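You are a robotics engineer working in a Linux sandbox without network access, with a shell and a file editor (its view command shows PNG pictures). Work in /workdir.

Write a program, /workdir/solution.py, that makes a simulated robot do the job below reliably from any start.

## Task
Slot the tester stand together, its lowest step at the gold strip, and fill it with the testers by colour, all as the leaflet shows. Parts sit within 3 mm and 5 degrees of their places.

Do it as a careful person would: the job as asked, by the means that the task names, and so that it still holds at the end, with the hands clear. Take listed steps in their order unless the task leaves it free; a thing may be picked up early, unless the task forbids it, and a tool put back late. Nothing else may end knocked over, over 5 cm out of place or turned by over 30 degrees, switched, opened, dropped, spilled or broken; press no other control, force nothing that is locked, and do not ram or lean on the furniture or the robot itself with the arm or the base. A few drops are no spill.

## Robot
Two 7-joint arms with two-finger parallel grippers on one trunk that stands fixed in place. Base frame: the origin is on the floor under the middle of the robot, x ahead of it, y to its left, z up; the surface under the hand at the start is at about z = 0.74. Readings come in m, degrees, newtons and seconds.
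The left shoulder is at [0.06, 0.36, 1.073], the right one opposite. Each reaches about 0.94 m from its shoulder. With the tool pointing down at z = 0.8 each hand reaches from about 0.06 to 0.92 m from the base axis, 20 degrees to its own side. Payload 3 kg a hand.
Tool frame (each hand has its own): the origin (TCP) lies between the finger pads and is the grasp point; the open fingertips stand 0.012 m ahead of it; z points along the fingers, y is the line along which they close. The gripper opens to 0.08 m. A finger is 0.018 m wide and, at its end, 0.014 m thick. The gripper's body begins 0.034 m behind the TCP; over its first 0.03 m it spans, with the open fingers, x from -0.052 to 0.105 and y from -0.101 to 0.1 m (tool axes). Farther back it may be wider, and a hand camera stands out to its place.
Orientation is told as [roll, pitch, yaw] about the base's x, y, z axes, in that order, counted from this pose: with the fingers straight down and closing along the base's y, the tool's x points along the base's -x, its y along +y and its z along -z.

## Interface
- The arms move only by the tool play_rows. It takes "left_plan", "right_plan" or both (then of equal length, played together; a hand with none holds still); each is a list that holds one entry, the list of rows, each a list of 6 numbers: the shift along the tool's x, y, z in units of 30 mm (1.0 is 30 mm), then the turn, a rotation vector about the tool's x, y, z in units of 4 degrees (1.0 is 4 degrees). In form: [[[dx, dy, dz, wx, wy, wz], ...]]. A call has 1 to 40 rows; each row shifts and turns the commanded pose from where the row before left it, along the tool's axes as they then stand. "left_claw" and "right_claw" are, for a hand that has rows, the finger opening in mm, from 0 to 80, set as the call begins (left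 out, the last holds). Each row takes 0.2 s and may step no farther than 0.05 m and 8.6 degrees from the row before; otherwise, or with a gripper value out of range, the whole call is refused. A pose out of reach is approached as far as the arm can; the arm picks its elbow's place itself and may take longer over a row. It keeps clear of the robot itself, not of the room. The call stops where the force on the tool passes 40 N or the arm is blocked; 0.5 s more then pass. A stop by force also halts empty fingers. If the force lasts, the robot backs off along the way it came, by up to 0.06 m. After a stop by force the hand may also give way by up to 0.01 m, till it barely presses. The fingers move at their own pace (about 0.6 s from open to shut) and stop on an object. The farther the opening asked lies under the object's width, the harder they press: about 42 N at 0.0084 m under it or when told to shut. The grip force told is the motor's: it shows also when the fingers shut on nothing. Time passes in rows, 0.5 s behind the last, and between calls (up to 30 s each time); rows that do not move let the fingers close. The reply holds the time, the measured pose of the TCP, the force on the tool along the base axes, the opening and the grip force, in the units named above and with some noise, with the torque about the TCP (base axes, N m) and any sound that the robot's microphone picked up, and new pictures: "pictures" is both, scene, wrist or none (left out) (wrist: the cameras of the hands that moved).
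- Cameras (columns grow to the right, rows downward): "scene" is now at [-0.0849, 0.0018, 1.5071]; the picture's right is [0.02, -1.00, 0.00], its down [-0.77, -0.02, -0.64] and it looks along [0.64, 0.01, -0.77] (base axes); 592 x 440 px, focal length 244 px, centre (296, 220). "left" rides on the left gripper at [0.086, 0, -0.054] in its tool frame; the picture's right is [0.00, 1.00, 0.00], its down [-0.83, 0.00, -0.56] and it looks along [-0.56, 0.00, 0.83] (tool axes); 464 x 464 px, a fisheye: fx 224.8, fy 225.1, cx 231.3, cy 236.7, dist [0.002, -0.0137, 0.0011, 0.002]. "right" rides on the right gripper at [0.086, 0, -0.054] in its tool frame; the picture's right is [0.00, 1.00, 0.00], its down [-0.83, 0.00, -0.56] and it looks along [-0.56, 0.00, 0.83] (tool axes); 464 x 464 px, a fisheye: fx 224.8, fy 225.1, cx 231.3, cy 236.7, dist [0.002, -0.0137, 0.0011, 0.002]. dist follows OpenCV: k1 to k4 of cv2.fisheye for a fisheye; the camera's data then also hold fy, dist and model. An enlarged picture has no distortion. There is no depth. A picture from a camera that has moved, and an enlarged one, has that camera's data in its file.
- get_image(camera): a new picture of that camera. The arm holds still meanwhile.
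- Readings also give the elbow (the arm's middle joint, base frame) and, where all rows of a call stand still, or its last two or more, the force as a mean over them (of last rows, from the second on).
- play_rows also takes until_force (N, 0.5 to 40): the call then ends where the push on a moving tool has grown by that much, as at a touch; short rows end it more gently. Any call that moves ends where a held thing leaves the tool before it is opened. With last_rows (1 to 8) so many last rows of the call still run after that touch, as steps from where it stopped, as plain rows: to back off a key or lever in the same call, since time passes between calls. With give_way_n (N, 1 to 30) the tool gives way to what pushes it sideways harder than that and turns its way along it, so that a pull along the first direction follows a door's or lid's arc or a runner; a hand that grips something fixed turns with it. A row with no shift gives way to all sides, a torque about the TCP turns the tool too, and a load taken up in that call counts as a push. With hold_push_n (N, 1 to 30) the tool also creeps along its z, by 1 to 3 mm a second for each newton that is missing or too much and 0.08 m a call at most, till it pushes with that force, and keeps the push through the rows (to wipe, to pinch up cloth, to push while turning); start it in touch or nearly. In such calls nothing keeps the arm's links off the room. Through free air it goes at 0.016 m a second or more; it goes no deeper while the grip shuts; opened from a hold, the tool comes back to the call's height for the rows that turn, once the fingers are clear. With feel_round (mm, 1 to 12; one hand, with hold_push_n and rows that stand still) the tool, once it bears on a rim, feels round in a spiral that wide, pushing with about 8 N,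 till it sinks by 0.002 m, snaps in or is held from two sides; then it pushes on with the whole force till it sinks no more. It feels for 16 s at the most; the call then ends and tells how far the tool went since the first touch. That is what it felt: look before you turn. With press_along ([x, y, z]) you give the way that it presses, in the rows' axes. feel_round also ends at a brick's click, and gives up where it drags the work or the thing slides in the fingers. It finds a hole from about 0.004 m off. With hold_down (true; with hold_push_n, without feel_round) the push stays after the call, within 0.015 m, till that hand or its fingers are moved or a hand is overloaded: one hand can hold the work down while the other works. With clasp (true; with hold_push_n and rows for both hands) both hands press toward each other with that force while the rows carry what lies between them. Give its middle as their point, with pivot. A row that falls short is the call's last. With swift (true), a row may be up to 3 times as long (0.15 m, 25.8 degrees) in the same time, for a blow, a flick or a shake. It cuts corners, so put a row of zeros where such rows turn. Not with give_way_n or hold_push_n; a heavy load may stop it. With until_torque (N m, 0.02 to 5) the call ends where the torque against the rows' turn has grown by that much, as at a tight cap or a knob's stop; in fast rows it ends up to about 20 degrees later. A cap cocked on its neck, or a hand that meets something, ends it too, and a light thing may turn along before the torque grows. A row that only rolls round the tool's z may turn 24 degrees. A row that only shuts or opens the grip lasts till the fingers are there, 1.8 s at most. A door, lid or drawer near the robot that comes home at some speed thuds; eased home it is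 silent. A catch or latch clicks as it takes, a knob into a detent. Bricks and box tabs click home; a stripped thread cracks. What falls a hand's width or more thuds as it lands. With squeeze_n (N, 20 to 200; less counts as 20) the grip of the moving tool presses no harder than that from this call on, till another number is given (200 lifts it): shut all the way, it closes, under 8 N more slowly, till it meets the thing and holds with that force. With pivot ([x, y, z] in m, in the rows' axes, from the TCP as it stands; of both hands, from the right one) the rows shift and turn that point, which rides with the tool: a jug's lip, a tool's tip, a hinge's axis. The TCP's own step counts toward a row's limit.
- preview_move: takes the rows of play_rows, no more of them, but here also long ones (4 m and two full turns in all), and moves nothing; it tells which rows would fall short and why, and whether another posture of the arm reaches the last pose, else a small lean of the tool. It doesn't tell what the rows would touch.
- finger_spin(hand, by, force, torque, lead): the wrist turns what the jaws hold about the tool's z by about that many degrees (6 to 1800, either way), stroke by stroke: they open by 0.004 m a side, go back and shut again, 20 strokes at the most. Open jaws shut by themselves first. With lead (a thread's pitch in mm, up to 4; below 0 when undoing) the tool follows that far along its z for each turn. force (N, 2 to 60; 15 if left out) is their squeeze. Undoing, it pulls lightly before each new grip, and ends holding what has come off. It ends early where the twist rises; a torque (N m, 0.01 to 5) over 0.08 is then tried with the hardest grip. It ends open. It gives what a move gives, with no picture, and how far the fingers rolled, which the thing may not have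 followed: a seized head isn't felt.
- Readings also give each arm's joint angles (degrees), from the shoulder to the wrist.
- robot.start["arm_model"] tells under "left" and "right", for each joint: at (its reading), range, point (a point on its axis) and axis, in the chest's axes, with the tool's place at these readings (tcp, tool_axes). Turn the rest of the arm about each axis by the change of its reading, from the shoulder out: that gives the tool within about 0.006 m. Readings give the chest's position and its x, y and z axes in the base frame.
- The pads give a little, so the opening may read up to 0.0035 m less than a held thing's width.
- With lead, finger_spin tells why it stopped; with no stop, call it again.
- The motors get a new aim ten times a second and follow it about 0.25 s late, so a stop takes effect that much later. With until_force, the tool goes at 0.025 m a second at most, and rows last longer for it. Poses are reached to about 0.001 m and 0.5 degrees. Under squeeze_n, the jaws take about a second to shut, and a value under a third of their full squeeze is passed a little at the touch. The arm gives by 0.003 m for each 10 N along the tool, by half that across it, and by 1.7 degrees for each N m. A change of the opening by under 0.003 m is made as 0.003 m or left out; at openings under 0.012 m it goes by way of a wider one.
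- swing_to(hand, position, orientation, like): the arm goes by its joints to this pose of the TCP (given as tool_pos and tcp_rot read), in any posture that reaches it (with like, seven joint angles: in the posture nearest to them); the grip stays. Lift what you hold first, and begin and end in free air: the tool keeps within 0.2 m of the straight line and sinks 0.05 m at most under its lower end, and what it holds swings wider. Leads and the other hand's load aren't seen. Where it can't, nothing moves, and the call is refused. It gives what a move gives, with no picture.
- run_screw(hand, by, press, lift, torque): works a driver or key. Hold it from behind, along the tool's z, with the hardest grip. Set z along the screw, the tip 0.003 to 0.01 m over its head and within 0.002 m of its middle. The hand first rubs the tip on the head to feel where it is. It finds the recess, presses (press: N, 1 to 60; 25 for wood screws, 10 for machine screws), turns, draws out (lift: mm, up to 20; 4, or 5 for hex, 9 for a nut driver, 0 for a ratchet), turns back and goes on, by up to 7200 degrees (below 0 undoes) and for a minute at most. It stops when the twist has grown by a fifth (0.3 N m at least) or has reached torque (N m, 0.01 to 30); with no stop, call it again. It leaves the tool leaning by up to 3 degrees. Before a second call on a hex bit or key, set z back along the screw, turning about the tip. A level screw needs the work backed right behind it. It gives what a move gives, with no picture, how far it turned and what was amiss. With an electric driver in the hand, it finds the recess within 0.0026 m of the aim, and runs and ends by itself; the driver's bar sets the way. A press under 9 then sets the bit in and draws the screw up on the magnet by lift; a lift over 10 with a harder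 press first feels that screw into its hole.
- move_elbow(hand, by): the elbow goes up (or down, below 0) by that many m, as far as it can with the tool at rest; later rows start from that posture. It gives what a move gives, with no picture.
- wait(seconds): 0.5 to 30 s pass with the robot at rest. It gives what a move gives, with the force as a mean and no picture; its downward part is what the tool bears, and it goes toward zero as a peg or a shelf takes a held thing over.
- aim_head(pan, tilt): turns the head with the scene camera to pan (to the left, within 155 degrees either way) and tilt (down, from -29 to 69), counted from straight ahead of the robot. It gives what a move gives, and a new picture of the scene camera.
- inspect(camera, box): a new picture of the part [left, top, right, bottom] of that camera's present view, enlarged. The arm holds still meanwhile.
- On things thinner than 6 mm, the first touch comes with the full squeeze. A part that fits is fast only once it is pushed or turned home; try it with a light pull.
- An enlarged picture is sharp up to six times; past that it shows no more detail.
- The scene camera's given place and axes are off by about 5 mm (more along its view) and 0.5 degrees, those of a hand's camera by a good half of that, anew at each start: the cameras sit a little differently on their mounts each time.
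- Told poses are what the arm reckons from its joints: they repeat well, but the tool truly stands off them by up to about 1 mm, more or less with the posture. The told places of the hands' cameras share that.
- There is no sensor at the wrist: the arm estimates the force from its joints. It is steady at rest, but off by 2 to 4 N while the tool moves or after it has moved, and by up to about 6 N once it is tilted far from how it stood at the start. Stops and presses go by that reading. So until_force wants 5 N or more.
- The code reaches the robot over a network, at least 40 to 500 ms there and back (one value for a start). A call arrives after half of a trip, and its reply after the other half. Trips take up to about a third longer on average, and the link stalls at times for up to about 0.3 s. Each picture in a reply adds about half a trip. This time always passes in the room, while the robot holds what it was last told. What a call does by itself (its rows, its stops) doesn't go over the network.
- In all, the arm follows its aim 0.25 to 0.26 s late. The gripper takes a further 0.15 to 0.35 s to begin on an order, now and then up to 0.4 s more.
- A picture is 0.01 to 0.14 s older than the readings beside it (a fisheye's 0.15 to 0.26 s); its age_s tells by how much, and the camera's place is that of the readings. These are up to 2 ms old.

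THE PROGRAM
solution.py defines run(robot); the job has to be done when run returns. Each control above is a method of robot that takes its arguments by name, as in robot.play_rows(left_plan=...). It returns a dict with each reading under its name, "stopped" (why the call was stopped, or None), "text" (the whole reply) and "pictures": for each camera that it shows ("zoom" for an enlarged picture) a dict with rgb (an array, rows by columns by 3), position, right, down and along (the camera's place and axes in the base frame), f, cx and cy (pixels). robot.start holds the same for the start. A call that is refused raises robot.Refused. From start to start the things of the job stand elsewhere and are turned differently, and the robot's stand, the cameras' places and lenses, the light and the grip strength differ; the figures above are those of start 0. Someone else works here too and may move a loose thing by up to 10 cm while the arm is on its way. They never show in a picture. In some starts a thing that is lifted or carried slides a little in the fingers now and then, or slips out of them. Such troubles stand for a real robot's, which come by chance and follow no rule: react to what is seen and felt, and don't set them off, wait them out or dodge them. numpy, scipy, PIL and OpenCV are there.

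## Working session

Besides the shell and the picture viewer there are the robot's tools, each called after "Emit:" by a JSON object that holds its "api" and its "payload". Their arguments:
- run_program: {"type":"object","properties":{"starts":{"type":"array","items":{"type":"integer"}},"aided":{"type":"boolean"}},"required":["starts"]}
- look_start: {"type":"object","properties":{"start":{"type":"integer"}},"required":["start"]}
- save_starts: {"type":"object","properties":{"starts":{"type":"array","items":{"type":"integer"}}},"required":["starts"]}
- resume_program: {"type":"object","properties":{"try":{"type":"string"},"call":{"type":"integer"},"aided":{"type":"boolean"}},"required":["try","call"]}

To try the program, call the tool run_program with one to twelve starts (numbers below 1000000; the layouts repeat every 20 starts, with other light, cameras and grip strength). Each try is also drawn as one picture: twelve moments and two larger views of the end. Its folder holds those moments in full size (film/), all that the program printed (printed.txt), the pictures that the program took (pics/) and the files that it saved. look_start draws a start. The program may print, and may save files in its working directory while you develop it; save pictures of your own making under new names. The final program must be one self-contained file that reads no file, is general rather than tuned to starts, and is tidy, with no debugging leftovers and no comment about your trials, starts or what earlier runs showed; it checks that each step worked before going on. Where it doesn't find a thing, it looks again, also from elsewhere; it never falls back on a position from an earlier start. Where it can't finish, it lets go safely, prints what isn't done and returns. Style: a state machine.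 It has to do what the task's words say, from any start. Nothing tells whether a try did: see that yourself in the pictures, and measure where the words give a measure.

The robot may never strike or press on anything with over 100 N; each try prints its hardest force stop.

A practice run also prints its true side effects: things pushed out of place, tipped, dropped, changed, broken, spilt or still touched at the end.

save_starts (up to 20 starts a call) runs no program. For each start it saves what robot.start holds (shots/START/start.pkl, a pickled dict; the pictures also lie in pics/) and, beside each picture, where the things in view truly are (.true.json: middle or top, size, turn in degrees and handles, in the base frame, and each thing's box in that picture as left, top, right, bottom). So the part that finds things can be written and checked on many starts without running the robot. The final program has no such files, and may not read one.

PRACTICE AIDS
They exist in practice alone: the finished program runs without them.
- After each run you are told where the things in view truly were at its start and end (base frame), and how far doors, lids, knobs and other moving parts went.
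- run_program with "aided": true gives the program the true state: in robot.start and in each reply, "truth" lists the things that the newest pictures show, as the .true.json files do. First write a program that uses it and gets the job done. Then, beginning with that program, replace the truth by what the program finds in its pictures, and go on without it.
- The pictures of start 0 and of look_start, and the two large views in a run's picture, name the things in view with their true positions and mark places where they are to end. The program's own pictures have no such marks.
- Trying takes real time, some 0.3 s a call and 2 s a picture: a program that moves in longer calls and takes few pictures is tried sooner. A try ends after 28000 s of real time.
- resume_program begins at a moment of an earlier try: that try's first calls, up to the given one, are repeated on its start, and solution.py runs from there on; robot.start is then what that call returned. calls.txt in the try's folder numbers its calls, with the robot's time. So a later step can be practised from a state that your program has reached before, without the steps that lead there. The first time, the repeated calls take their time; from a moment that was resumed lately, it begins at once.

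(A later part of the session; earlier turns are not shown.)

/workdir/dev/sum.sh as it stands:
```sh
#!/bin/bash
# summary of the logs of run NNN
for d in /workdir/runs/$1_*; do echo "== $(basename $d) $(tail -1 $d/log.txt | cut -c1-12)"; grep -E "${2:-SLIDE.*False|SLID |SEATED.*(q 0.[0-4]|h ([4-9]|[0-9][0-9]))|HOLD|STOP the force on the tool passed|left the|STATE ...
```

Emit:
{"api": "run_program", "payload": {"starts": [340,341,342,343,344,345,346,347,348,349,350,351]}}

```text
start 340: the program ran to its end; ended at 982 s after 444 calls; force stops 0; side effects: none; picture: runs/050_start340/film.png
truly, at the start (base frame, m): stand plinth middle [0.588, -0.025, 0.753], turned -7.0 degrees; stepped cheek middle [0.635, -0.192, 0.82], turned 0.0 degrees; stepped cheek middle [0.635, -0.242, 0.82], turned 0.0 degrees; cross brace middle [0.634, -0.292, 0.766], turned 0.0 degrees; header sign middle [0.634, -0.342, 0.801], turned 0.0 degrees; tester pot middle [0.379, -0.222, 0.76], turned 20.0 degrees; tester pot middle [0.343, 0.102, 0.76], turned 78.0 degrees; tester pot middle [0.343, -0.374, 0.76], turned -153.0 degrees; pot shelf middle [0.561, 0.3, 0.746], turned 3.0 degrees; tester dropper middle [0.481, 0.5, 0.784], turned 134.0 degrees; tester dropper middle [0.405, -0.32, 0.784], turned -160.0 degrees; tester dropper middle [0.408, 0.093, 0.784], turned 99.0 degrees; tester dropper middle [0.409, -0.04, 0.784], turned -175.0 degrees; bottle shelf middle [0.566, 0.216, 0.746], turned 0.0 degrees; tester spray middle [0.394, 0.018, 0.784], turned -60.0 degrees; tester spray middle [0.588, -0.447, 0.784], turned 37.0 degrees
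truly, at the end (base frame, m): stand plinth middle [0.588, -0.025, 0.753], turned -7.0 degrees; stepped cheek middle [0.482, -0.006, 0.826], turned 83.0 degrees; stepped cheek middle [0.696, -0.033, 0.826], turned 83.0 degrees; cross brace middle [0.59, -0.015, 0.797], turned -7.0 degrees; header sign middle [0.6, 0.066, 0.92], turned 173.0 degrees; tester pot middle [0.516, -0.084, 0.81], turned -77.0 degrees; tester pot middle [0.58, -0.093, 0.81], turned 83.0 degrees; tester pot middle [0.644, -0.099, 0.81], turned 137.0 degrees; pot shelf middle [0.58, -0.092, 0.792], turned -7.0 degrees; tester dropper middle [0.512, -0.026, 0.866], turned -93.0 degrees; tester dropper middle [0.562, -0.033, 0.866], turned 118.0 degrees; tester dropper middle [0.612, -0.038, 0.866], turned 178.0 degrees; tester dropper middle [0.412, 0.009, 0.754], turned 178.0 degrees; bottle shelf middle [0.594, 0.022, 0.856], turned -7.0 degrees; tester spray middle [0.52, 0.031, 0.898], turned 8.0 degrees; tester spray middle [0.569, 0.026, 0.898], turned 30.0 degrees
Not done: blue dropper

start 341: the program ran to its end; ended at 757 s after 439 calls; force stops 0; side effects: none; picture: runs/050_start341/film.png
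truly, at the start (base frame, m): stand plinth middle [0.722, 0.112, 0.753], turned -92.0 degrees; stepped cheek middle [0.706, -0.13, 0.82], turned 16.0 degrees; stepped cheek middle [0.719, -0.178, 0.82], turned 16.0 degrees; cross brace middle [0.733, -0.226, 0.766], turned 16.0 degrees; header sign middle [0.747, -0.274, 0.801], turned 16.0 degrees; tester pot middle [0.528, 0.037, 0.76], turned -57.0 degrees; tester pot middle [0.433, 0.261, 0.76], turned 125.0 degrees; tester pot middle [0.461, -0.334, 0.76], turned -69.0 degrees; pot shelf middle [0.695, 0.416, 0.746], turned 1.0 degrees; tester dropper middle [0.779, 0.581, 0.784], turned -26.0 degrees; tester dropper middle [0.5, -0.138, 0.784], turned -74.0 degrees; tester dropper middle [0.473, -0.027, 0.784], turned -34.0 degrees; tester dropper middle [0.423, 0.359, 0.784], turned 79.0 degrees; bottle shelf middle [0.691, 0.312, 0.746], turned 2.0 degrees; tester spray middle [0.614, 0.581, 0.784], turned 174.0 degrees; tester spray middle [0.441, -0.208, 0.784], turned -9.0 degrees
truly, at the end (base frame, m): stand plinth middle [0.666, 0.114, 0.753], turned -91.0 degrees; stepped cheek middle [0.674, 0.221, 0.826], turned -1.0 degrees; stepped cheek middle [0.669, 0.005, 0.826], turned -1.0 degrees; cross brace middle [0.677, 0.113, 0.797], turned 89.0 degrees; header sign middle [0.758, 0.111, 0.92], turned 89.0 degrees; tester pot middle [0.6, 0.179, 0.81], turned -73.0 degrees; tester pot middle [0.599, 0.114, 0.81], turned -59.0 degrees; tester pot middle [0.598, 0.05, 0.81], turned 151.0 degrees; pot shelf middle [0.599, 0.114, 0.792], turned 89.0 degrees; tester dropper middle [0.657, 0.188, 0.866], turned -27.0 degrees; tester dropper middle [0.656, 0.138, 0.866], turned -48.0 degrees; tester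 dropper middle [0.656, 0.088, 0.866], turned -23.0 degrees; tester dropper middle [0.654, 0.038, 0.866], turned -90.0 degrees; bottle shelf middle [0.715, 0.112, 0.856], turned 89.0 degrees; tester spray middle [0.717, 0.187, 0.898], turned -112.0 degrees; tester spray middle [0.716, 0.137, 0.898], turned -133.0 degrees
The stand is built and filled.

start 342: the program ran to its end; ended at 738 s after 386 calls; force stops 0; side effects: none; picture: runs/050_start342/film.png
truly, at the start (base frame, m): stand plinth middle [0.591, 0.016, 0.753], turned -101.0 degrees; stepped cheek middle [0.59, -0.181, 0.82], turned 2.0 degrees; stepped cheek middle [0.592, -0.231, 0.82], turned 2.0 degrees; cross brace middle [0.594, -0.281, 0.766], turned 2.0 degrees; header sign middle [0.596, -0.331, 0.801], turned 2.0 degrees; tester pot middle [0.433, -0.407, 0.76], turned -12.0 degrees; tester pot middle [0.34, 0.242, 0.76], turned -74.0 degrees; tester pot middle [0.373, -0.21, 0.76], turned 105.0 degrees; pot shelf middle [0.589, 0.322, 0.746], turned -1.0 degrees; tester dropper middle [0.413, 0.209, 0.784], turned -92.0 degrees; tester dropper middle [0.642, -0.395, 0.784], turned -61.0 degrees; tester dropper middle [0.346, -0.117, 0.784], turned 28.0 degrees; tester dropper middle [0.413, -0.121, 0.784], turned 5.0 degrees; bottle shelf middle [0.589, 0.222, 0.746], turned 2.0 degrees; tester spray middle [0.41, -0.046, 0.784], turned -177.0 degrees; tester spray middle [0.513, -0.436, 0.784], turned -116.0 degrees
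truly, at the end (base frame, m): stand plinth middle [0.591, 0.016, 0.753], turned -101.0 degrees; stepped cheek middle [0.617, 0.121, 0.826], turned -11.0 degrees; stepped cheek middle [0.575, -0.091, 0.826], turned -11.0 degrees; cross brace middle [0.601, 0.014, 0.797], turned -102.0 degrees; header sign middle [0.682, -0.003, 0.92], turned 79.0 degrees; tester pot middle [0.538, 0.092, 0.81], turned -173.0 degrees; tester pot middle [0.525, 0.029, 0.81], turned -89.0 degrees; tester pot middle [0.512, -0.034, 0.81], turned -104.0 degrees; pot shelf middle [0.525, 0.029, 0.792], turned 79.0 degrees; tester dropper middle [0.596, 0.091, 0.866], turned 90.0 degrees; tester dropper middle [0.587, 0.042, 0.866], turned -135.0 degrees; tester dropper middle [0.577, -0.007, 0.866], turned 104.0 degrees; tester dropper middle [0.567, -0.055, 0.866], turned 5.0 degrees; bottle shelf middle [0.638, 0.006, 0.856], turned 78.0 degrees; tester spray middle [0.654, 0.079, 0.898], turned -114.0 degrees; tester spray middle [0.644, 0.031, 0.898], turned 157.0 degrees
The stand is built and filled.

start 343: the program ran to its end; ended at 755 s after 396 calls; force stops 0; side effects: none; picture: runs/050_start343/film.png
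truly, at the start (base frame, m): stand plinth middle [0.606, 0.054, 0.753], turned 82.0 degrees; stepped cheek middle [0.585, -0.135, 0.82], turned 0.0 degrees; stepped cheek middle [0.585, -0.185, 0.82], turned 0.0 degrees; cross brace middle [0.585, -0.235, 0.766], turned 0.0 degrees; header sign middle [0.585, -0.285, 0.801], turned 0.0 degrees; tester pot middle [0.366, -0.243, 0.76], turned 164.0 degrees; tester pot middle [0.414, 0.079, 0.76], turned 178.0 degrees; tester pot middle [0.397, -0.157, 0.76], turned -120.0 degrees; pot shelf middle [0.578, 0.356, 0.746], turned -2.0 degrees; tester dropper middle [0.402, 0.309, 0.784], turned -134.0 degrees; tester dropper middle [0.412, -0.337, 0.784], turned -33.0 degrees; tester dropper middle [0.361, -0.091, 0.784], turned -93.0 degrees; tester dropper middle [0.431, -0.042, 0.784], turned 69.0 degrees; bottle shelf middle [0.566, 0.257, 0.746], turned -4.0 degrees; tester spray middle [0.409, 0.016, 0.784], turned 133.0 degrees; tester spray middle [0.624, -0.36, 0.784], turned -44.0 degrees
truly, at the end (base frame, m): stand plinth middle [0.607, 0.054, 0.753], turned 82.0 degrees; stepped cheek middle [0.588, -0.052, 0.826], turned 172.0 degrees; stepped cheek middle [0.616, 0.162, 0.826], turned 172.0 degrees; cross brace middle [0.598, 0.055, 0.797], turned -98.0 degrees; header sign middle [0.516, 0.066, 0.92], turned -98.0 degrees; tester pot middle [0.666, -0.018, 0.81], turned 156.0 degrees; tester pot middle [0.675, 0.045, 0.81], turned -12.0 degrees; tester pot middle [0.683, 0.108, 0.81], turned -115.0 degrees; pot shelf middle [0.674, 0.045, 0.792], turned -98.0 degrees; tester dropper middle [0.608, -0.021, 0.866], turned -141.0 degrees; tester dropper middle [0.615, 0.028, 0.866], turned -26.0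 degrees; tester dropper middle [0.621, 0.077, 0.866], turned -179.0 degrees; tester dropper middle [0.627, 0.128, 0.866], turned -76.0 degrees; bottle shelf middle [0.618, 0.053, 0.824], turned -98.0 degrees; tester spray middle [0.55, -0.014, 0.898], turned -71.0 degrees; tester spray middle [0.558, 0.035, 0.898], turned -36.0 degrees
The stand is built and filled.

start 344: the program ran to its end; ended at 741 s after 407 calls; force stops 0; side effects: none; picture: runs/050_start344/film.png
truly, at the start (base frame, m): stand plinth middle [0.592, -0.071, 0.753], turned -86.0 degrees; stepped cheek middle [0.632, -0.265, 0.82], turned -1.0 degrees; stepped cheek middle [0.631, -0.315, 0.82], turned -1.0 degrees; cross brace middle [0.629, -0.365, 0.766], turned -1.0 degrees; header sign middle [0.628, -0.415, 0.801], turned -1.0 degrees; tester pot middle [0.422, -0.031, 0.76], turned 132.0 degrees; tester pot middle [0.355, 0.161, 0.76], turned -76.0 degrees; tester pot middle [0.347, -0.376, 0.76], turned 179.0 degrees; pot shelf middle [0.604, 0.214, 0.746], turned 0.0 degrees; tester dropper middle [0.401, 0.284, 0.784], turned -179.0 degrees; tester dropper middle [0.407, -0.422, 0.784], turned -167.0 degrees; tester dropper middle [0.33, -0.268, 0.784], turned 80.0 degrees; tester dropper middle [0.373, 0.098, 0.784], turned -157.0 degrees; bottle shelf middle [0.567, 0.128, 0.746], turned -2.0 degrees; tester spray middle [0.424, -0.296, 0.784], turned 43.0 degrees; tester spray middle [0.353, -0.158, 0.784], turned 22.0 degrees
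truly, at the end (base frame, m): stand plinth middle [0.592, -0.071, 0.753], turned -86.0 degrees; stepped cheek middle [0.59, 0.037, 0.826], turned 4.0 degrees; stepped cheek middle [0.605, -0.179, 0.826], turned 4.0 degrees; cross brace middle [0.603, -0.071, 0.797], turned 94.0 degrees; header sign middle [0.685, -0.065, 0.92], turned 94.0 degrees; tester pot middle [0.521, -0.011, 0.81], turned 136.0 degrees; tester pot middle [0.526, -0.075, 0.81], turned -75.0 degrees; tester pot middle [0.53, -0.139, 0.81], turned 44.0 degrees; pot shelf middle [0.525, -0.075, 0.792], turned -86.0 degrees; tester dropper middle [0.577, 0.004, 0.866], turned -10.0 degrees; tester dropper middle [0.58, -0.046, 0.866], turned 47.0 degrees; tester dropper middle [0.583, -0.097, 0.866], turned -141.0 degrees; tester dropper middle [0.587, -0.147, 0.866], turned -156.0 degrees; bottle shelf middle [0.582, -0.072, 0.824], turned -86.0 degrees; tester spray middle [0.635, 0.007, 0.898], turned -118.0 degrees; tester spray middle [0.639, -0.044, 0.898], turned 101.0 degrees
The stand is built and filled.

start 345: the program ran to its end; ended at 747 s after 417 calls; force stops 0; side effects: none; picture: runs/050_start345/film.png
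truly, at the start (base frame, m): stand plinth middle [0.597, 0.009, 0.753], turned -97.0 degrees; stepped cheek middle [0.617, -0.207, 0.82], turned 3.0 degrees; stepped cheek middle [0.619, -0.257, 0.82], turned 3.0 degrees; cross brace middle [0.621, -0.307, 0.766], turned 3.0 degrees; header sign middle [0.624, -0.357, 0.801], turned 3.0 degrees; tester pot middle [0.418, -0.169, 0.76], turned 30.0 degrees; tester pot middle [0.471, 0.387, 0.76], turned -69.0 degrees; tester pot middle [0.43, -0.333, 0.76], turned 40.0 degrees; pot shelf middle [0.58, 0.306, 0.746], turned -1.0 degrees; tester dropper middle [0.375, 0.309, 0.784], turned 77.0 degrees; tester dropper middle [0.374, -0.233, 0.784], turned 12.0 degrees; tester dropper middle [0.379, 0.141, 0.784], turned 161.0 degrees; tester dropper middle [0.405, -0.053, 0.784], turned -148.0 degrees; bottle shelf middle [0.586, 0.216, 0.746], turned -6.0 degrees; tester spray middle [0.329, 0.001, 0.784], turned -26.0 degrees; tester spray middle [0.328, -0.108, 0.784], turned 114.0 degrees
truly, at the end (base frame, m): stand plinth middle [0.597, 0.009, 0.753], turned -96.0 degrees; stepped cheek middle [0.614, 0.116, 0.826], turned -6.0 degrees; stepped cheek middle [0.59, -0.099, 0.826], turned -6.0 degrees; cross brace middle [0.607, 0.008, 0.797], turned 84.0 degrees; header sign middle [0.689, -0.001, 0.92], turned 84.0 degrees; tester pot middle [0.538, 0.08, 0.81], turned -141.0 degrees; tester pot middle [0.529, 0.017, 0.81], turned 57.0 degrees; tester pot middle [0.523, -0.048, 0.81], turned -119.0 degrees; pot shelf middle [0.53, 0.016, 0.792], turned 84.0 degrees; tester dropper middle [0.596, 0.085, 0.866], turned -79.0 degrees; tester dropper middle [0.59, 0.035, 0.866], turned -174.0 degrees;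 tester dropper middle [0.585, -0.014, 0.866], turned 152.0 degrees; tester dropper middle [0.579, -0.064, 0.866], turned -67.0 degrees; bottle shelf middle [0.645, 0.003, 0.856], turned 84.0 degrees; tester spray middle [0.653, 0.078, 0.898], turned 147.0 degrees; tester spray middle [0.648, 0.028, 0.898], turned -162.0 degrees
The stand is built and filled.

start 346: the program ran to its end; ended at 795 s after 497 calls; force stops 0; side effects: none; picture: runs/050_start346/film.png
truly, at the start (base frame, m): stand plinth middle [0.676, -0.07, 0.753], turned -176.0 degrees; stepped cheek middle [0.596, -0.249, 0.82], turned 5.0 degrees; stepped cheek middle [0.601, -0.299, 0.82], turned 5.0 degrees; cross brace middle [0.605, -0.349, 0.766], turned 5.0 degrees; header sign middle [0.609, -0.399, 0.801], turned 5.0 degrees; tester pot middle [0.314, -0.109, 0.76], turned -36.0 degrees; tester pot middle [0.423, 0.025, 0.76], turned -53.0 degrees; tester pot middle [0.343, -0.305, 0.76], turned 130.0 degrees; pot shelf middle [0.504, 0.468, 0.746], turned 178.0 degrees; tester dropper middle [0.353, 0.165, 0.784], turned 56.0 degrees; tester dropper middle [0.549, -0.478, 0.784], turned -56.0 degrees; tester dropper middle [0.367, 0.335, 0.784], turned 57.0 degrees; tester dropper middle [0.385, -0.162, 0.784], turned 161.0 degrees; bottle shelf middle [0.532, 0.187, 0.746], turned 13.0 degrees; tester spray middle [0.566, 0.097, 0.784], turned 72.0 degrees; tester spray middle [0.391, -0.048, 0.784], turned -102.0 degrees
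truly, at the end (base frame, m): stand plinth middle [0.658, -0.057, 0.753], turned -175.0 degrees; stepped cheek middle [0.767, -0.054, 0.826], turned -85.0 degrees; stepped cheek middle [0.551, -0.071, 0.826], turned -85.0 degrees; cross brace middle [0.66, -0.067, 0.797], turned -175.0 degrees; header sign middle [0.666, -0.149, 0.92], turned 5.0 degrees; tester pot middle [0.717, 0.014, 0.81], turned -17.0 degrees; tester pot middle [0.653, 0.009, 0.81], turned 9.0 degrees; tester pot middle [0.589, 0.004, 0.81], turned 132.0 degrees; pot shelf middle [0.653, 0.01, 0.792], turned -175.0 degrees; tester dropper middle [0.732, -0.041, 0.866], turned 166.0 degrees; tester dropper middle [0.681, -0.045, 0.866], turned 156.0 degrees; tester dropper middle [0.632, -0.05, 0.866], turned 137.0 degrees; tester dropper middle [0.582, -0.054, 0.866], turned 177.0 degrees; bottle shelf middle [0.657, -0.047, 0.824], turned 5.0 degrees; tester spray middle [0.737, -0.1, 0.898], turned 62.0 degrees; tester spray middle [0.687, -0.103, 0.898], turned -97.0 degrees
The stand is built and filled.

start 347: the program ran to its end; ended at 822 s after 444 calls; force stops 0; side effects: none; picture: runs/050_start347/film.png
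truly, at the start (base frame, m): stand plinth middle [0.738, 0.064, 0.753], turned -105.0 degrees; stepped cheek middle [0.807, -0.163, 0.82], turned -4.0 degrees; stepped cheek middle [0.803, -0.213, 0.82], turned -4.0 degrees; cross brace middle [0.8, -0.262, 0.766], turned -4.0 degrees; header sign middle [0.796, -0.312, 0.801], turned -4.0 degrees; tester pot middle [0.512, -0.166, 0.76], turned -174.0 degrees; tester pot middle [0.62, 0.466, 0.76], turned 97.0 degrees; tester pot middle [0.597, -0.199, 0.76], turned 18.0 degrees; pot shelf middle [0.695, 0.359, 0.746], turned 3.0 degrees; tester dropper middle [0.515, 0.023, 0.784], turned 33.0 degrees; tester dropper middle [0.479, -0.316, 0.784], turned -100.0 degrees; tester dropper middle [0.5, 0.399, 0.784], turned -58.0 degrees; tester dropper middle [0.499, -0.058, 0.784], turned 74.0 degrees; bottle shelf middle [0.719, 0.279, 0.746], turned -2.0 degrees; tester spray middle [0.481, 0.275, 0.784], turned 23.0 degrees; tester spray middle [0.496, 0.189, 0.784], turned 140.0 degrees
truly, at the end (base frame, m): stand plinth middle [0.684, 0.045, 0.753], turned -104.0 degrees; stepped cheek middle [0.717, 0.149, 0.826], turned -14.0 degrees; stepped cheek middle [0.663, -0.06, 0.826], turned -14.0 degrees; cross brace middle [0.695, 0.043, 0.797], turned 76.0 degrees; header sign middle [0.774, 0.022, 0.92], turned 76.0 degrees; tester pot middle [0.636, 0.125, 0.81], turned 96.0 degrees; tester pot middle [0.62, 0.063, 0.81], turned 169.0 degrees; tester pot middle [0.604, 0.001, 0.81], turned -59.0 degrees; pot shelf middle [0.62, 0.063, 0.792], turned 76.0 degrees; tester dropper middle [0.693, 0.12, 0.866], turned 93.0 degrees; tester dropper middle [0.681, 0.072, 0.866], turned 135.0 degrees; tester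 dropper middle [0.668, 0.024, 0.866], turned 27.0 degrees; tester dropper middle [0.655, -0.025, 0.866], turned 72.0 degrees; bottle shelf middle [0.732, 0.034, 0.856], turned 76.0 degrees; tester spray middle [0.751, 0.107, 0.898], turned 128.0 degrees; tester spray middle [0.739, 0.058, 0.898], turned -130.0 degrees
The stand is built and filled.

start 348: the program ran to its end; ended at 854 s after 429 calls; force stops 0; side effects: none; picture: runs/050_start348/film.png
truly, at the start (base frame, m): stand plinth middle [0.613, -0.032, 0.753], turned -84.0 degrees; stepped cheek middle [0.596, -0.229, 0.82], turned -1.0 degrees; stepped cheek middle [0.595, -0.279, 0.82], turned -1.0 degrees; cross brace middle [0.594, -0.329, 0.766], turned -1.0 degrees; header sign middle [0.593, -0.379, 0.801], turned -1.0 degrees; tester pot middle [0.419, -0.149, 0.76], turned 37.0 degrees; tester pot middle [0.405, 0.095, 0.76], turned -83.0 degrees; tester pot middle [0.348, -0.245, 0.76], turned 59.0 degrees; pot shelf middle [0.551, 0.276, 0.746], turned 0.0 degrees; tester dropper middle [0.401, 0.212, 0.784], turned 150.0 degrees; tester dropper middle [0.765, -0.443, 0.784], turned 167.0 degrees; tester dropper middle [0.367, 0.348, 0.784], turned 18.0 degrees; tester dropper middle [0.36, -0.02, 0.784], turned 141.0 degrees; bottle shelf middle [0.586, 0.175, 0.746], turned -3.0 degrees; tester spray middle [0.333, 0.112, 0.784], turned -16.0 degrees; tester spray middle [0.464, -0.501, 0.784], turned -48.0 degrees
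truly, at the end (base frame, m): stand plinth middle [0.613, -0.032, 0.753], turned -84.0 degrees; stepped cheek middle [0.608, 0.076, 0.826], turned 6.0 degrees; stepped cheek middle [0.629, -0.139, 0.826], turned 6.0 degrees; cross brace middle [0.623, -0.031, 0.797], turned 96.0 degrees; header sign middle [0.705, -0.023, 0.92], turned 96.0 degrees; tester pot middle [0.539, 0.026, 0.81], turned -107.0 degrees; tester pot middle [0.546, -0.039, 0.81], turned -81.0 degrees; tester pot middle [0.553, -0.103, 0.81], turned -149.0 degrees; pot shelf middle [0.546, -0.038, 0.792], turned -84.0 degrees; tester dropper middle [0.595, 0.042, 0.866], turned -21.0 degrees; tester dropper middle [0.601, -0.007, 0.866], turned 110.0 degrees; tester dropper middle [0.605, -0.058, 0.866], turned -171.0 degrees; tester dropper middle [0.611, -0.107, 0.866], turned 23.0 degrees; bottle shelf middle [0.662, -0.028, 0.856], turned 96.0 degrees; tester spray middle [0.654, 0.047, 0.898], turned -86.0 degrees; tester spray middle [0.659, -0.003, 0.898], turned -133.0 degrees
The stand is built and filled.

start 349: the program ran to its end; ended at 770 s after 439 calls; force stops 0; side effects: none; picture: runs/050_start349/film.png
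truly, at the start (base frame, m): stand plinth middle [0.808, 0.091, 0.753], turned -180.0 degrees; stepped cheek middle [0.716, -0.075, 0.82], turned 4.0 degrees; stepped cheek middle [0.72, -0.125, 0.82], turned 4.0 degrees; cross brace middle [0.724, -0.175, 0.766], turned 4.0 degrees; header sign middle [0.728, -0.225, 0.801], turned 4.0 degrees; tester pot middle [0.516, 0.09, 0.76], turned -132.0 degrees; tester pot middle [0.487, 0.007, 0.76], turned 178.0 degrees; tester pot middle [0.444, -0.285, 0.76], turned -24.0 degrees; pot shelf middle [0.695, 0.414, 0.746], turned -179.0 degrees; tester dropper middle [0.483, 0.214, 0.784], turned -97.0 degrees; tester dropper middle [0.499, -0.166, 0.784], turned -85.0 degrees; tester dropper middle [0.603, 0.026, 0.784], turned 42.0 degrees; tester dropper middle [0.429, -0.185, 0.784], turned -3.0 degrees; bottle shelf middle [0.697, 0.323, 0.746], turned 2.0 degrees; tester spray middle [0.425, 0.384, 0.784], turned -59.0 degrees; tester spray middle [0.438, -0.101, 0.784], turned 62.0 degrees
truly, at the end (base frame, m): stand plinth middle [0.731, 0.125, 0.753], turned 179.0 degrees; stepped cheek middle [0.839, 0.119, 0.826], turned -91.0 degrees; stepped cheek middle [0.623, 0.122, 0.826], turned -91.0 degrees; cross brace middle [0.731, 0.115, 0.797], turned -1.0 degrees; header sign middle [0.73, 0.033, 0.92], turned -1.0 degrees; tester pot middle [0.796, 0.191, 0.81], turned 137.0 degrees; tester pot middle [0.732, 0.192, 0.81], turned -171.0 degrees; tester pot middle [0.668, 0.194, 0.81], turned -28.0 degrees; pot shelf middle [0.732, 0.193, 0.792], turned 179.0 degrees; tester dropper middle [0.807, 0.135, 0.866], turned 8.0 degrees; tester dropper middle [0.757, 0.136, 0.866], turned -74.0 degrees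; tester dropper middle [0.707, 0.136, 0.866], turned -36.0 degrees; tester dropper middle [0.656, 0.136, 0.866], turned -7.0 degrees; bottle shelf middle [0.731, 0.077, 0.856], turned -1.0 degrees; tester spray middle [0.806, 0.076, 0.898], turned -18.0 degrees; tester spray middle [0.756, 0.076, 0.898], turned 46.0 degrees
The stand is built and filled.

start 350: the program ran to its end; ended at 815 s after 461 calls; force stops 0; side effects: none; picture: runs/050_start350/film.png
truly, at the start (base frame, m): stand plinth middle [0.689, -0.013, 0.753], turned 91.0 degrees; stepped cheek middle [0.58, -0.213, 0.82], turned 12.0 degrees; stepped cheek middle [0.59, -0.262, 0.82], turned 12.0 degrees; cross brace middle [0.6, -0.311, 0.766], turned 12.0 degrees; header sign middle [0.61, -0.36, 0.801], turned 12.0 degrees; tester pot middle [0.444, 0.029, 0.76], turned -44.0 degrees; tester pot middle [0.327, 0.27, 0.76], turned 157.0 degrees; tester pot middle [0.371, -0.28, 0.76], turned 45.0 degrees; pot shelf middle [0.574, 0.282, 0.746], turned -3.0 degrees; tester dropper middle [0.374, 0.118, 0.784], turned -102.0 degrees; tester dropper middle [0.401, -0.143, 0.784], turned -132.0 degrees; tester dropper middle [0.412, 0.317, 0.784], turned 114.0 degrees; tester dropper middle [0.375, 0.025, 0.784], turned -34.0 degrees; bottle shelf middle [0.568, 0.186, 0.746], turned -7.0 degrees; tester spray middle [0.419, 0.408, 0.784], turned -136.0 degrees; tester spray middle [0.329, -0.039, 0.784], turned -11.0 degrees
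truly, at the end (base frame, m): stand plinth middle [0.617, -0.013, 0.753], turned 93.0 degrees; stepped cheek middle [0.617, -0.121, 0.826], turned -178.0 degrees; stepped cheek middle [0.608, 0.095, 0.826], turned -177.0 degrees; cross brace middle [0.608, -0.013, 0.797], turned 93.0 degrees; header sign middle [0.526, -0.017, 0.92], turned -88.0 degrees; tester pot middle [0.688, -0.075, 0.81], turned 122.0 degrees; tester pot middle [0.686, -0.01, 0.81], turned 172.0 degrees; tester pot middle [0.682, 0.054, 0.81], turned 44.0 degrees; pot shelf middle [0.685, -0.01, 0.792], turned -88.0 degrees; tester dropper middle [0.632, -0.087, 0.866], turned 20.0 degrees; tester dropper middle [0.629, -0.037, 0.866], turned 138.0 degrees; tester dropper middle [0.627, 0.012, 0.866], turned 117.0 degrees; tester dropper middle [0.624, 0.063, 0.866], turned 8.0 degrees; bottle shelf middle [0.57, -0.015, 0.856], turned -87.0 degrees; tester spray middle [0.573, -0.09, 0.898], turned -163.0 degrees; tester spray middle [0.571, -0.04, 0.898], turned -8.0 degrees
The stand is built and filled.

start 351: the program ran to its end; ended at 744 s after 419 calls; force stops 0; side effects: none; picture: runs/050_start351/film.png
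truly, at the start (base frame, m): stand plinth middle [0.571, 0.074, 0.753], turned -91.0 degrees; stepped cheek middle [0.568, -0.104, 0.82], turned -1.0 degrees; stepped cheek middle [0.567, -0.154, 0.82], turned -1.0 degrees; cross brace middle [0.567, -0.204, 0.766], turned -1.0 degrees; header sign middle [0.566, -0.254, 0.801], turned -1.0 degrees; tester pot middle [0.348, -0.343, 0.76], turned -50.0 degrees; tester pot middle [0.388, 0.333, 0.76], turned -71.0 degrees; tester pot middle [0.541, -0.355, 0.76], turned -126.0 degrees; pot shelf middle [0.599, 0.345, 0.746], turned -2.0 degrees; tester dropper middle [0.404, 0.399, 0.784], turned -51.0 degrees; tester dropper middle [0.727, -0.377, 0.784], turned -26.0 degrees; tester dropper middle [0.384, 0.082, 0.784], turned 112.0 degrees; tester dropper middle [0.339, -0.157, 0.784], turned 93.0 degrees; bottle shelf middle [0.567, 0.259, 0.746], turned 1.0 degrees; tester spray middle [0.343, 0.451, 0.784], turned -124.0 degrees; tester spray middle [0.377, -0.274, 0.784], turned -12.0 degrees
truly, at the end (base frame, m): stand plinth middle [0.571, 0.074, 0.753], turned -91.0 degrees; stepped cheek middle [0.579, 0.182, 0.826], turned -1.0 degrees; stepped cheek middle [0.573, -0.034, 0.826], turned -1.0 degrees; cross brace middle [0.581, 0.074, 0.797], turned -91.0 degrees; header sign middle [0.663, 0.072, 0.92], turned -92.0 degrees; tester pot middle [0.506, 0.139, 0.81], turned 143.0 degrees; tester pot middle [0.503, 0.075, 0.81], turned 105.0 degrees; tester pot middle [0.502, 0.011, 0.81], turned -47.0 degrees; pot shelf middle [0.504, 0.075, 0.792], turned 89.0 degrees; tester dropper middle [0.562, 0.149, 0.866], turned 97.0 degrees; tester dropper middle [0.562, 0.099, 0.866], turned -91.0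 degrees; tester dropper middle [0.56, 0.05, 0.866], turned 107.0 degrees; tester dropper middle [0.56, -0.001, 0.866], turned 178.0 degrees; bottle shelf middle [0.619, 0.072, 0.856], turned 89.0 degrees; tester spray middle [0.62, 0.147, 0.898], turned 10.0 degrees; tester spray middle [0.62, 0.097, 0.898], turned -179.0 degrees
The stand is built and filled.
```

```bash
cd /workdir; sed -i 's/{2:-SLIDE.\*False|/{2:-SLIDE.* False |/; s/|False \*(near)?\$|/|False *near$|DROPPED|/' dev/sum.sh; dev/sum.sh 050 '' 150 16 | grep -v "take header sign\|STATE set_aside\|seating False" | head -90; grep -v "      fit" runs/050_start340/log.txt | grep -n "take blue dropper" | head -3
```

```text
== 050_start340 981.0 #444 S
169.6 #79     play_ r 4  [ 688.6 -341.6 1000.1] [ -0.2 -19.9 179.5] F [ 0.3  2.3 -0.7] gap 0.0 STOP the held thing left the tool 
169.6 #79 STATE recover
171.5 #80 STATE failed cross brace
171.5 #80 STATE search
191.1 #89    SEATED header sign q 0.22 h 4.5
191.1 #89    DROPPED header sign True [ 677.  -342.4  749.7   -5.6   -2.1  179.4]
235.7 #101    SLID header sign [-2.2  0.  -5.1  0.   0.1  0. ]
293.9 #131    SLIDE cross brace r False end-home [ 0.7  0.  18.2] miss 19.2 fails 1
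298.6 #133 STATE failed cross brace
780.2 #367     play_ r 5  [409.7 -39.8 899.4] [  0.1 -19.8  60. ] F [1.7 0.1 3. ] gap 0.0 STOP the held thing left the tool 
780.2 #367 STATE recover
782.1 #368 STATE failed blue dropper
782.1 #368 STATE search
== 050_start341 756.8 #439 S
 82.3 #32 STATE draw_plinth
244.5 #141    SLID cross brace [ 0.2  0.   0.1  0.  -0.2  0. ]
387.0 #226    SLID header sign [-0.   0.  -3.1  0.   0.5  0. ]
608.4 #358    SLID orange dropper [ 3.   0.  -3.8  0.  -2.1  0. ]
== 050_start342 736.9 #386 S
== 050_start343 754.1 #396 S
292.0 #155 STATE failed top shelf
293.4 #156 STATE failed top shelf
== 050_start344 740.7 #407 S
453.0 #252    SLID teal spray [ 6.6  0.  14.8  0.   0.5  0. ]
591.5 #322    REFUSED swing_to it found no way there; nothing moved
== 050_start345 746.9 #417 S
== 050_start346 794.4 #497 S
 43.5 #20 STATE draw_plinth
113.6 #53 STATE failed left cheek
130.2 #68    SLIDE left cheek r False end-home [ 0.1  2.5 13.8] miss 15.4 fails 1
132.3 #69 STATE failed left cheek
147.5 #84    SLID left cheek [ 1.   0.  -0.1  0.  -2.2  0. ]
147.5 #84    SLIDE left cheek r False end-home [ 0.   2.1 13.3] miss 14.3 fails 2
149.6 #85 STATE failed left cheek
164.4 #100    SLID left cheek [-0.   0.  -1.6  0.  -1.6  0. ]
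164.4 #100    SLIDE left cheek r False end-home [ 0.2  4.6 13.7] miss 17.2 fails 3
166.6 #101 STATE failed left cheek
181.8 #116    SLID left cheek [-0.4  0.  -0.1  0.  -1.6  0. ]
181.8 #116    SLIDE left cheek r False end-home [-1.   1.9 13.9] miss 16.3 fails 4
184.1 #117 STATE failed left cheek
188.2 #122 STATE failed left cheek
704.7 #441    find green pot False   near
== 050_start347 821.9 #444 S
 89.0 #34 STATE draw_plinth
327.0 #176    SLID pot shelf [-0.4  0.   4.6 -0.   0.6  0. ]
331.7 #179    SLID pot shelf [ 0.5  0.   0.3 -0.  -1.  -0. ]
551.5 #302    SLID black spray [ 6.7  0.  17.2  0.   0.5  0. ]
== 050_start348 853.2 #429 S
307.1 #159     swing l 0  [638.9 151.3 955.4] [  0.   -0.1 -41.7] F [-0.4 -1.7  0.1] gap 0.0 STOP the held thing left the tool stopped (left hand): th
307.1 #159 STATE recover
308.8 #160 STATE failed middle shelf
308.8 #160 STATE search
324.4 #169    SEATED middle shelf q 0.31 h 0.9
324.4 #169    DROPPED middle shelf True [641.  165.4 757.4  -7.    2.   21.4]
602.4 #307    SLID brown dropper [ 6.9  0.  22.8  0.   1.6  0. ]
607.0 #310    SLID brown dropper [-0.1  0.   0.1  0.  -0.2  0. ]
== 050_start349 769.4 #439 S
140.3 #61 STATE draw_plinth
== 050_start350 815.2 #461 S
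 45.0 #21 STATE draw_plinth
237.1 #130    SEATED right cheek q 0.48 h 1.5
344.7 #199 STATE failed top shelf
346.0 #200 STATE failed top shelf
368.0 #209     swing l 0  [570.7 -15.4 951. ] [   0.    -0.3 -177.3] F [-0.4 -0.8  1.9] gap 0.0 STOP the held thing left the tool stopped (left hand):
368.0 #209 STATE recover
369.6 #210 STATE failed top shelf
369.6 #210 STATE search
387.8 #220    DROPPED top shelf True [569.5 -14.6 850.1  -0.2   0.1 -87.3]
460.8 #262    find yellow pot False   near
653.4 #369    find yellow pot False   near
== 050_start351 743.6 #419 S
150.7 #83    REFUSED swing_to it found no way there; nothing moved
320.2 #188    find black spray False   near
424.1 #241 STATE failed black spray
678.3 #377 STATE failed green pot
681.6 #379 STATE failed green pot
693.1 #386     play_ r 3  [ 442.8 -347.4  925. ] [  0.  -19.7 164.8] F [-1.2  0.1 -0.3] gap 23.0 STOP the held thing left the tool 
693.1 #386 STATE recover
694.6 #387 STATE failed green pot
694.6 #387 STATE search
574:764.0 #359 STATE take blue dropper right turn 60 grip [0] seating True
```

```bash
cd /workdir; cat dev/lg.sh; grep -v "      fit" runs/050_start340/log.txt | sed -n '574,640p' | cut -c1-170; grep -E "#(4[5-9]|5[0-9]|6[0-9]) " runs/050_start346/log.txt | cut -c1-170
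```

```text
#!/bin/bash
# lg.sh RUN START FROM TO [width]: the log between two calls
awk -v a=$3 -v b=$4 '{n=substr($2,2)+0} n>=a && n<=b' /workdir/runs/$1_start$2/log.txt | sed 's/stops so far: [0-9]*, the hardest at [0-9]* N//; s/  */ /g' | cut -c1-${5:-150}
764.0 #359 STATE take blue dropper right turn 60 grip [0] seating True
767.1 #360     play_ r 1  [611.2 -36.5 974.7] [ -0.3 -20.   95.1] F [ 1.3 -0.4  0.1] gap 26.8  
769.5 #361     swing r 0  [410.4 -41.4 950.1] [  0.1 -20.1  60. ] F [2.  0.8 1.7] gap 26.8  
771.2 #362     play_ r 4 {'right_claw': 31.5} [410.4 -41.7 860.1] [  0.1 -20.   60.1] F [ 0.1  2.5 -0.1] gap 31.8  
771.2 #362    LOOK right 362
773.2 #363     play_ r 2  [410.3 -40.3 847.4] [  0.1 -20.1  60.1] F [-0.3 -0.6  2.8] gap 31.8  
775.6 #364     play_ r 1 {'until_force': 10} [410.5 -40.3 811. ] [  0.1 -20.   60.1] F [-0.6 -0.7  1.6] gap 31.8  
777.1 #365     play_ r 1 {'right_claw': 0.0} [410.4 -40.2 811.1] [  0.1 -20.   60.1] F [-0.5 -0.5  1.6] gap 17.7  
778.7 #366     play_ r 3  [410.  -40.4 837. ] [  0.1 -20.1  60. ] F [0.8 1.5 4.2] gap 9.7  
778.7 #366 STATE put blue dropper right turn 60 grip [0] seating True
780.2 #367     play_ r 5  [409.7 -39.8 899.4] [  0.1 -19.8  60. ] F [1.7 0.1 3. ] gap 0.0 STOP the held thing left the tool 
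780.2 #367 STATE recover
782.1 #368 STATE failed blue dropper
782.1 #368 STATE choose
782.1 #368 STATE search
783.2 #369     play_ l 1  [ 359.6  599.8 1129.9] [  0.  -28.  -72.1] F [ 1.4 -2.4  1.1] gap 26.7  
784.7 #370     play_ r 3  [ 409.3  -39.7 1010.1] [  0.  -20.   60.1] F [1.  1.  0.8] gap 0.0  
784.7 #370 STATE look_for 
788.5 #371     swing r 0  [ 360.2 -600.  1129.8] [ -0.2 -28.2  71.8] F [0.4 2.  1.1] gap 0.0  
789.9 #374    find blue dropper False   
798.3 #375     swing r 0  [ 422.9 -488.1 1005.5] [ -0.1  10.1 -19.5] F [-1.1  0.2 -0.8] gap 0.0  
799.6 #376     play_ r 2  [ 423.  -488.1 1005.5] [  0.   10.1 -19.5] F [-1.   0.3 -0.9] gap 0.0  
799.6 #376    LOOK right 376
799.6 #376    find blue dropper False   
804.7 #377     swing r 0  [ 360.  -599.7 1130.2] [ -0.3 -27.9  72.1] F [ 0.3 -0.9  1.4] gap 0.0  
808.9 #378     swing l 0  [ 422.9  488.1 1005.5] [ 0.1  9.8 19.6] F [ 0.2 -1.1  1.7] gap 26.7  
810.2 #379     play_ l 2  [ 422.9  488.1 1005.6] [ 0.1  9.8 19.5] F [ 0.4 -1.   1.5] gap 26.7  
810.2 #379    LOOK left 379
810.2 #379    find blue dropper False   
815.0 #380     swing l 0  [ 360.2  600.  1129.7] [ -0.1 -27.9 -71.8] F [ 1.9 -1.7  0.6] gap 26.7  
819.1 #381     swing r 0  [ 663.8 -526.3 1005.8] [  0.1  10.1 -15.6] F [-1.2 -0.9  3.7] gap 0.0  
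820.4 #382     play_ r 2  [ 663.7 -526.4 1005.7] [  0.2  10.1 -15.5] F [-1.3 -1.1  3.6] gap 0.0  
820.4 #382    LOOK right 382
820.4 #382    find blue dropper False   
824.9 #383     swing r 0  [ 360.1 -600.4 1129.9] [  0.1 -28.   71.8] F [0.4 0.1 0.1] gap 0.0  
829.0 #384     swing l 0  [ 663.5  526.5 1005.8] [-0.1 10.2 15.4] F [ 0.3 -1.   1.6] gap 26.7  
830.3 #385     play_ l 2  [ 663.4  526.6 1005.8] [-0.2 10.2 15.4] F [ 0.2 -1.   1.6] gap 26.7  
830.3 #385    LOOK left 385
830.3 #385    find blue dropper False   
834.8 #386     swing l 0  [ 360.2  600.1 1130.2] [  0.1 -28.3 -72.2] F [ 0.9 -0.7  0.1] gap 26.7  
838.9 #387     swing r 0  [ 421.4 -158.1 1005.4] [ 0.  10.1 29.2] F [-1.2 -1.9  2. ] gap 0.0  
840.3 #388     play_ r 2  [ 421.5 -158.4 1005.6] [ 0.1 10.1 29.2] F [-1.1 -1.9  2. ] gap 0.0  
840.3 #388    LOOK right 388
840.3 #388    find blue dropper True [412.9 -35.2 753.8  89.3] LYING 
840.3 #388 STATE choose
840.3 #388 STATE set_aside blue dropper
840.3 #388 STATE choose
840.3 #388 STATE set_aside blue dropper
840.3 #388 STATE choose
840.3 #388 STATE set_aside blue dropper
840.3 #388 STATE choose
840.3 #388 STATE set_aside blue dropper
840.3 #388 STATE choose
840.3 #388 STATE set_aside blue dropper
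840.3 #388 STATE choose
840.3 #388 STATE set_aside blue dropper
840.3 #388 STATE choose
840.3 #388 STATE set_aside blue dropper
840.3 #388 STATE choose
840.3 #388 STATE set_aside blue dropper
840.3 #388 STATE choose
840.3 #388 STATE set_aside blue dropper
840.3 #388 STATE choose
840.3 #388 STATE set_aside blue dropper
840.3 #388 STATE choose
840.3 #388 STATE set_aside blue dropper
840.3 #388 STATE choose
105.9 #45     swing r 0  [769.  -82.4 883.9] [  0.1 -20.  -85.3] F [0.9 1.1 0.2] gap 8.8  
106.8 #46     play_ r 2  [769.  -82.5 884. ] [  0.2 -20.  -85.3] F [1.  1.5 0.3] gap 8.8  
106.8 #46    LOOK right 46
106.8 #46       fit group1 pr 5.0 d [-0.1  0.6  0.   0.  -0.  -0.1] q 1.00 201 0.4
108.1 #48    SIDE scene 48 f 1212
108.1 #48       fit group1 pr 3 d [ 1.7  0.8  1.1 -0.   0.   0.1] q 0.90 593 1.0
108.1 #48       fit CHEEK pr 1.2 d [ 0.8  0.1 -1.2 -0.2  0.1 -0.1] q 0.79 223 0.6
108.1 #48       fit CHEEK pr 5 d [-1.2  0.1 -6.9 -0.1  0.1 -0.1] q 0.79 223 0.6
108.1 #48       fit CHEEK pr 5 d [-1.4 -0.3 -6.4  1.1 -0.2  0.2] q 0.39 274 0.7
108.1 #48       fit CHEEK pr 10 d [-1.2  0.1 -6.9 -0.1  0.1 -0.1] q 0.79 223 0.6
108.1 #48       fit CHEEK pr 0 d [-0.  0.  0.  0. -0. -0.] q 0.77 96 0.6
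108.1 #48       fit group1 pr 1.2 d [-0.  -0.2  0.1 -0.   0.   0. ] q 1.00 201 0.4
110.1 #49     play_ r 2  [769.1 -84.  877.8] [  0.2 -20.  -85.3] F [1.6 2.1 0.6] gap 8.8  
111.4 #50     play_ r 1 {'until_force': 9} [769.1 -84.3 857.2] [  0.2 -20.  -85.3] F [-0.6  1.9  1.1] gap 8.8  
112.4 #51     play_ r 2  [769.2 -84.1 857.3] [  0.2 -20.  -85.3] F [-0.6  1.7  1.1] gap 8.8  
112.4 #51    LOOK right 51
112.4 #51       fit group1 pr 5.0 d [-0.2 16.5  0.   0.  -0.  -0. ] q 0.85 191 0.3
113.6 #53    SIDE scene 53 f 1284
113.6 #53       fit group1 pr 3 d [ 1.3 -5.9  0.5 -0.   0.1  0.1] q 0.50 611 0.9
113.6 #53       fit CHEEK pr 1.2 d [ 0.6  0.  -1.3  0.4 -0.1  0.1] q 0.77 216 0.6
113.6 #53       fit CHEEK pr 5 d [-1.4  0.  -7.   0.4 -0.1  0.1] q 0.81 216 0.6
113.6 #53       fit CHEEK pr 5 d [ -5.4   0.2 -17.6   0.    0.1  -0. ] q 0.77 219 0.6
113.6 #53       fit CHEEK pr 10 d [-1.4  0.  -7.   0.4 -0.1  0.1] q 0.81 216 0.6
113.6 #53       fit CHEEK pr 0 d [-0.   0.1 -0.   0.   0.  -0. ] q 0.72 96 0.6
113.6 #53       fit group1 pr 1.2 d [ 0.  -0.3  0.2 -0.  -0.   0. ] q 0.85 190 0.3
113.6 #53 STATE failed left cheek
113.6 #53 STATE choose
113.6 #53 STATE put left cheek right turn 0 grip [0] seating True
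115.6 #54     play_ r 1  [769.2 -83.7 900.3] [  0.2 -20.  -85.3] F [ 1.1  1.7 -0.5] gap 8.8  
116.5 #55     swing r 0  [ 770.3 -100.1  900. ] [  0.2 -19.9 -85.3] F [-0.5  2.7 -0.6] gap 8.8  
117.5 #56     play_ r 2  [ 770.3 -100.3  899.9] [  0.2 -20.  -85.3] F [-0.4  2.7 -1. ] gap 8.8  
117.5 #56    LOOK right 56
117.5 #56       fit group1 pr 5.0 d [-0.  10.1 -0.  -0.   0.   0.1] q 0.82 219 0.4
118.7 #58    SIDE scene 58 f 1160
118.7 #58       fit group1 pr 3 d [ 1.6  0.8  0.8 -0.   0.  -0. ] q 0.23 668 1.0
118.7 #58       fit CHEEK pr 1.2 d [ 0.5  0.2 -0.8 -0.2 -0.  -0.1] q 0.61 228 0.6
118.7 #58       fit CHEEK pr 5 d [-1.7  0.2 -6.4 -0.2 -0.  -0.1] q 0.62 228 0.6
118.7 #58       fit CHEEK pr 5 d [-1.6  0.1 -6.2  0.3  0.1  0.1] q 0.32 293 0.8
118.7 #58       fit CHEEK pr 10 d [-1.5  0.2 -6.7 -0.1 -0.1 -0. ] q 0.69 229 0.6
118.7 #58       fit CHEEK pr 0 d [ 0.   0.1  0.   0.  -0.  -0. ] q 0.55 95 0.6
118.7 #58       fit group1 pr 1.2 d [ 0.   0.1 -0.1 -0.   0.  -0. ] q 0.82 220 0.4
120.8 #59     play_ r 2  [ 771.6 -110.6  876.7] [  0.2 -20.  -85.3] F [1.8 1.7 0.4] gap 8.8  
122.1 #60     play_ r 1 {'until_force': 9} [ 771.9 -110.9  857.4] [  0.2 -20.  -85.3] F [1.2 1.5 0.9] gap 8.8  
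123.2 #61     play_ r 2  [ 771.9 -110.9  857.7] [  0.2 -20.  -85.3] F [1.2 1.7 0.9] gap 8.8  
123.2 #61    LOOK right 61
123.2 #61       fit group1 pr 5.0 d [-0.1 -5.8  0.  -0.  -0.  -0.1] q 0.80 167 0.3
124.3 #63    SIDE scene 63 f 1284
124.3 #63       fit group1 pr 3 d [ 2.7 -7.6  2.1  0.   0.1  0.1] q 0.42 626 0.9
124.3 #63       fit CHEEK pr 1.2 d [ 0.8  0.3 -0.8  0.3 -0.   0. ] q 0.62 233 0.6
124.3 #63       fit CHEEK pr 5 d [-1.1  0.3 -6.7  0.4 -0.2  0. ] q 0.65 221 0.6
124.3 #63       fit CHEEK pr 5 d [-2.3  0.5 -9.3 -0.4  0.4  0. ] q 0.43 265 0.7
124.3 #63       fit CHEEK pr 10 d [-1.   0.2 -6.8  0.4 -0.3  0.1] q 0.63 221 0.6
124.3 #63       fit CHEEK pr 0 d [-0.   0.4 -0.   0.   0.  -0. ] q 0.57 95 0.6
124.3 #63       fit group1 pr 1.2 d [ 0.  -0.2  0.1 -0.  -0.   0. ] q 0.80 167 0.3
126.2 #64     play_ r 2  [ 770.8 -103.2  857.4] [ -0.2 -23.7 -85.1] F [ 1.8  1.  -1.5] gap 8.8  
128.1 #65     play_ r 4 {'until_force': 9} [ 771.1 -102.   843.3] [  0.1 -20.4 -85.2] F [2.2 3.3 1.1] gap 8.8 STOP the force on the tool changed by as much as was asked 
129.1 #66     play_ r 2  [ 771.  -102.4  843.5] [  0.2 -20.  -85.2] F [ 1.6  3.5 -0.6] gap 8.8  
129.1 #66    LOOK right 66
130.2 #68    SIDE scene 68 f 1332
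130.2 #68       fit group1 pr 3 d [ 0.7 -7.5  0.4  0.1  0.1  0.3] q 0.42 560 0.8
130.2 #68       fit CHEEK pr 1.2 d [ 0.8  0.2 -1.   0.3 -1.1  0.1] q 0.76 203 0.6
130.2 #68       fit CHEEK pr 5 d [-1.2  0.2 -6.9  0.4 -1.3  0.1] q 0.82 205 0.6
130.2 #68       fit CHEEK pr 5 d [ -5.3   0.3 -17.8   0.3  -1.2   0.1] q 0.73 196 0.5
130.2 #68       fit CHEEK pr 10 d [-1.2  0.2 -7.   0.5 -1.3  0.1] q 0.82 205 0.6
130.2 #68       fit CHEEK pr 0 d [ 0.   0.3 -0.   0.1  0.   0. ] q 0.73 95 0.6
130.2 #68    SLIDE left cheek r False end-home [ 0.1  2.5 13.8] miss 15.4 fails 1
132.3 #69     play_ r 4  [ 770.5 -103.3  877.2] [  0.2 -19.9 -85.2] F [ 1.4  0.6 -1.3] gap 8.8  
132.3 #69 STATE failed left cheek
132.3 #69 STATE choose
132.3 #69 STATE put left cheek right turn 0 grip [0] seating True
```

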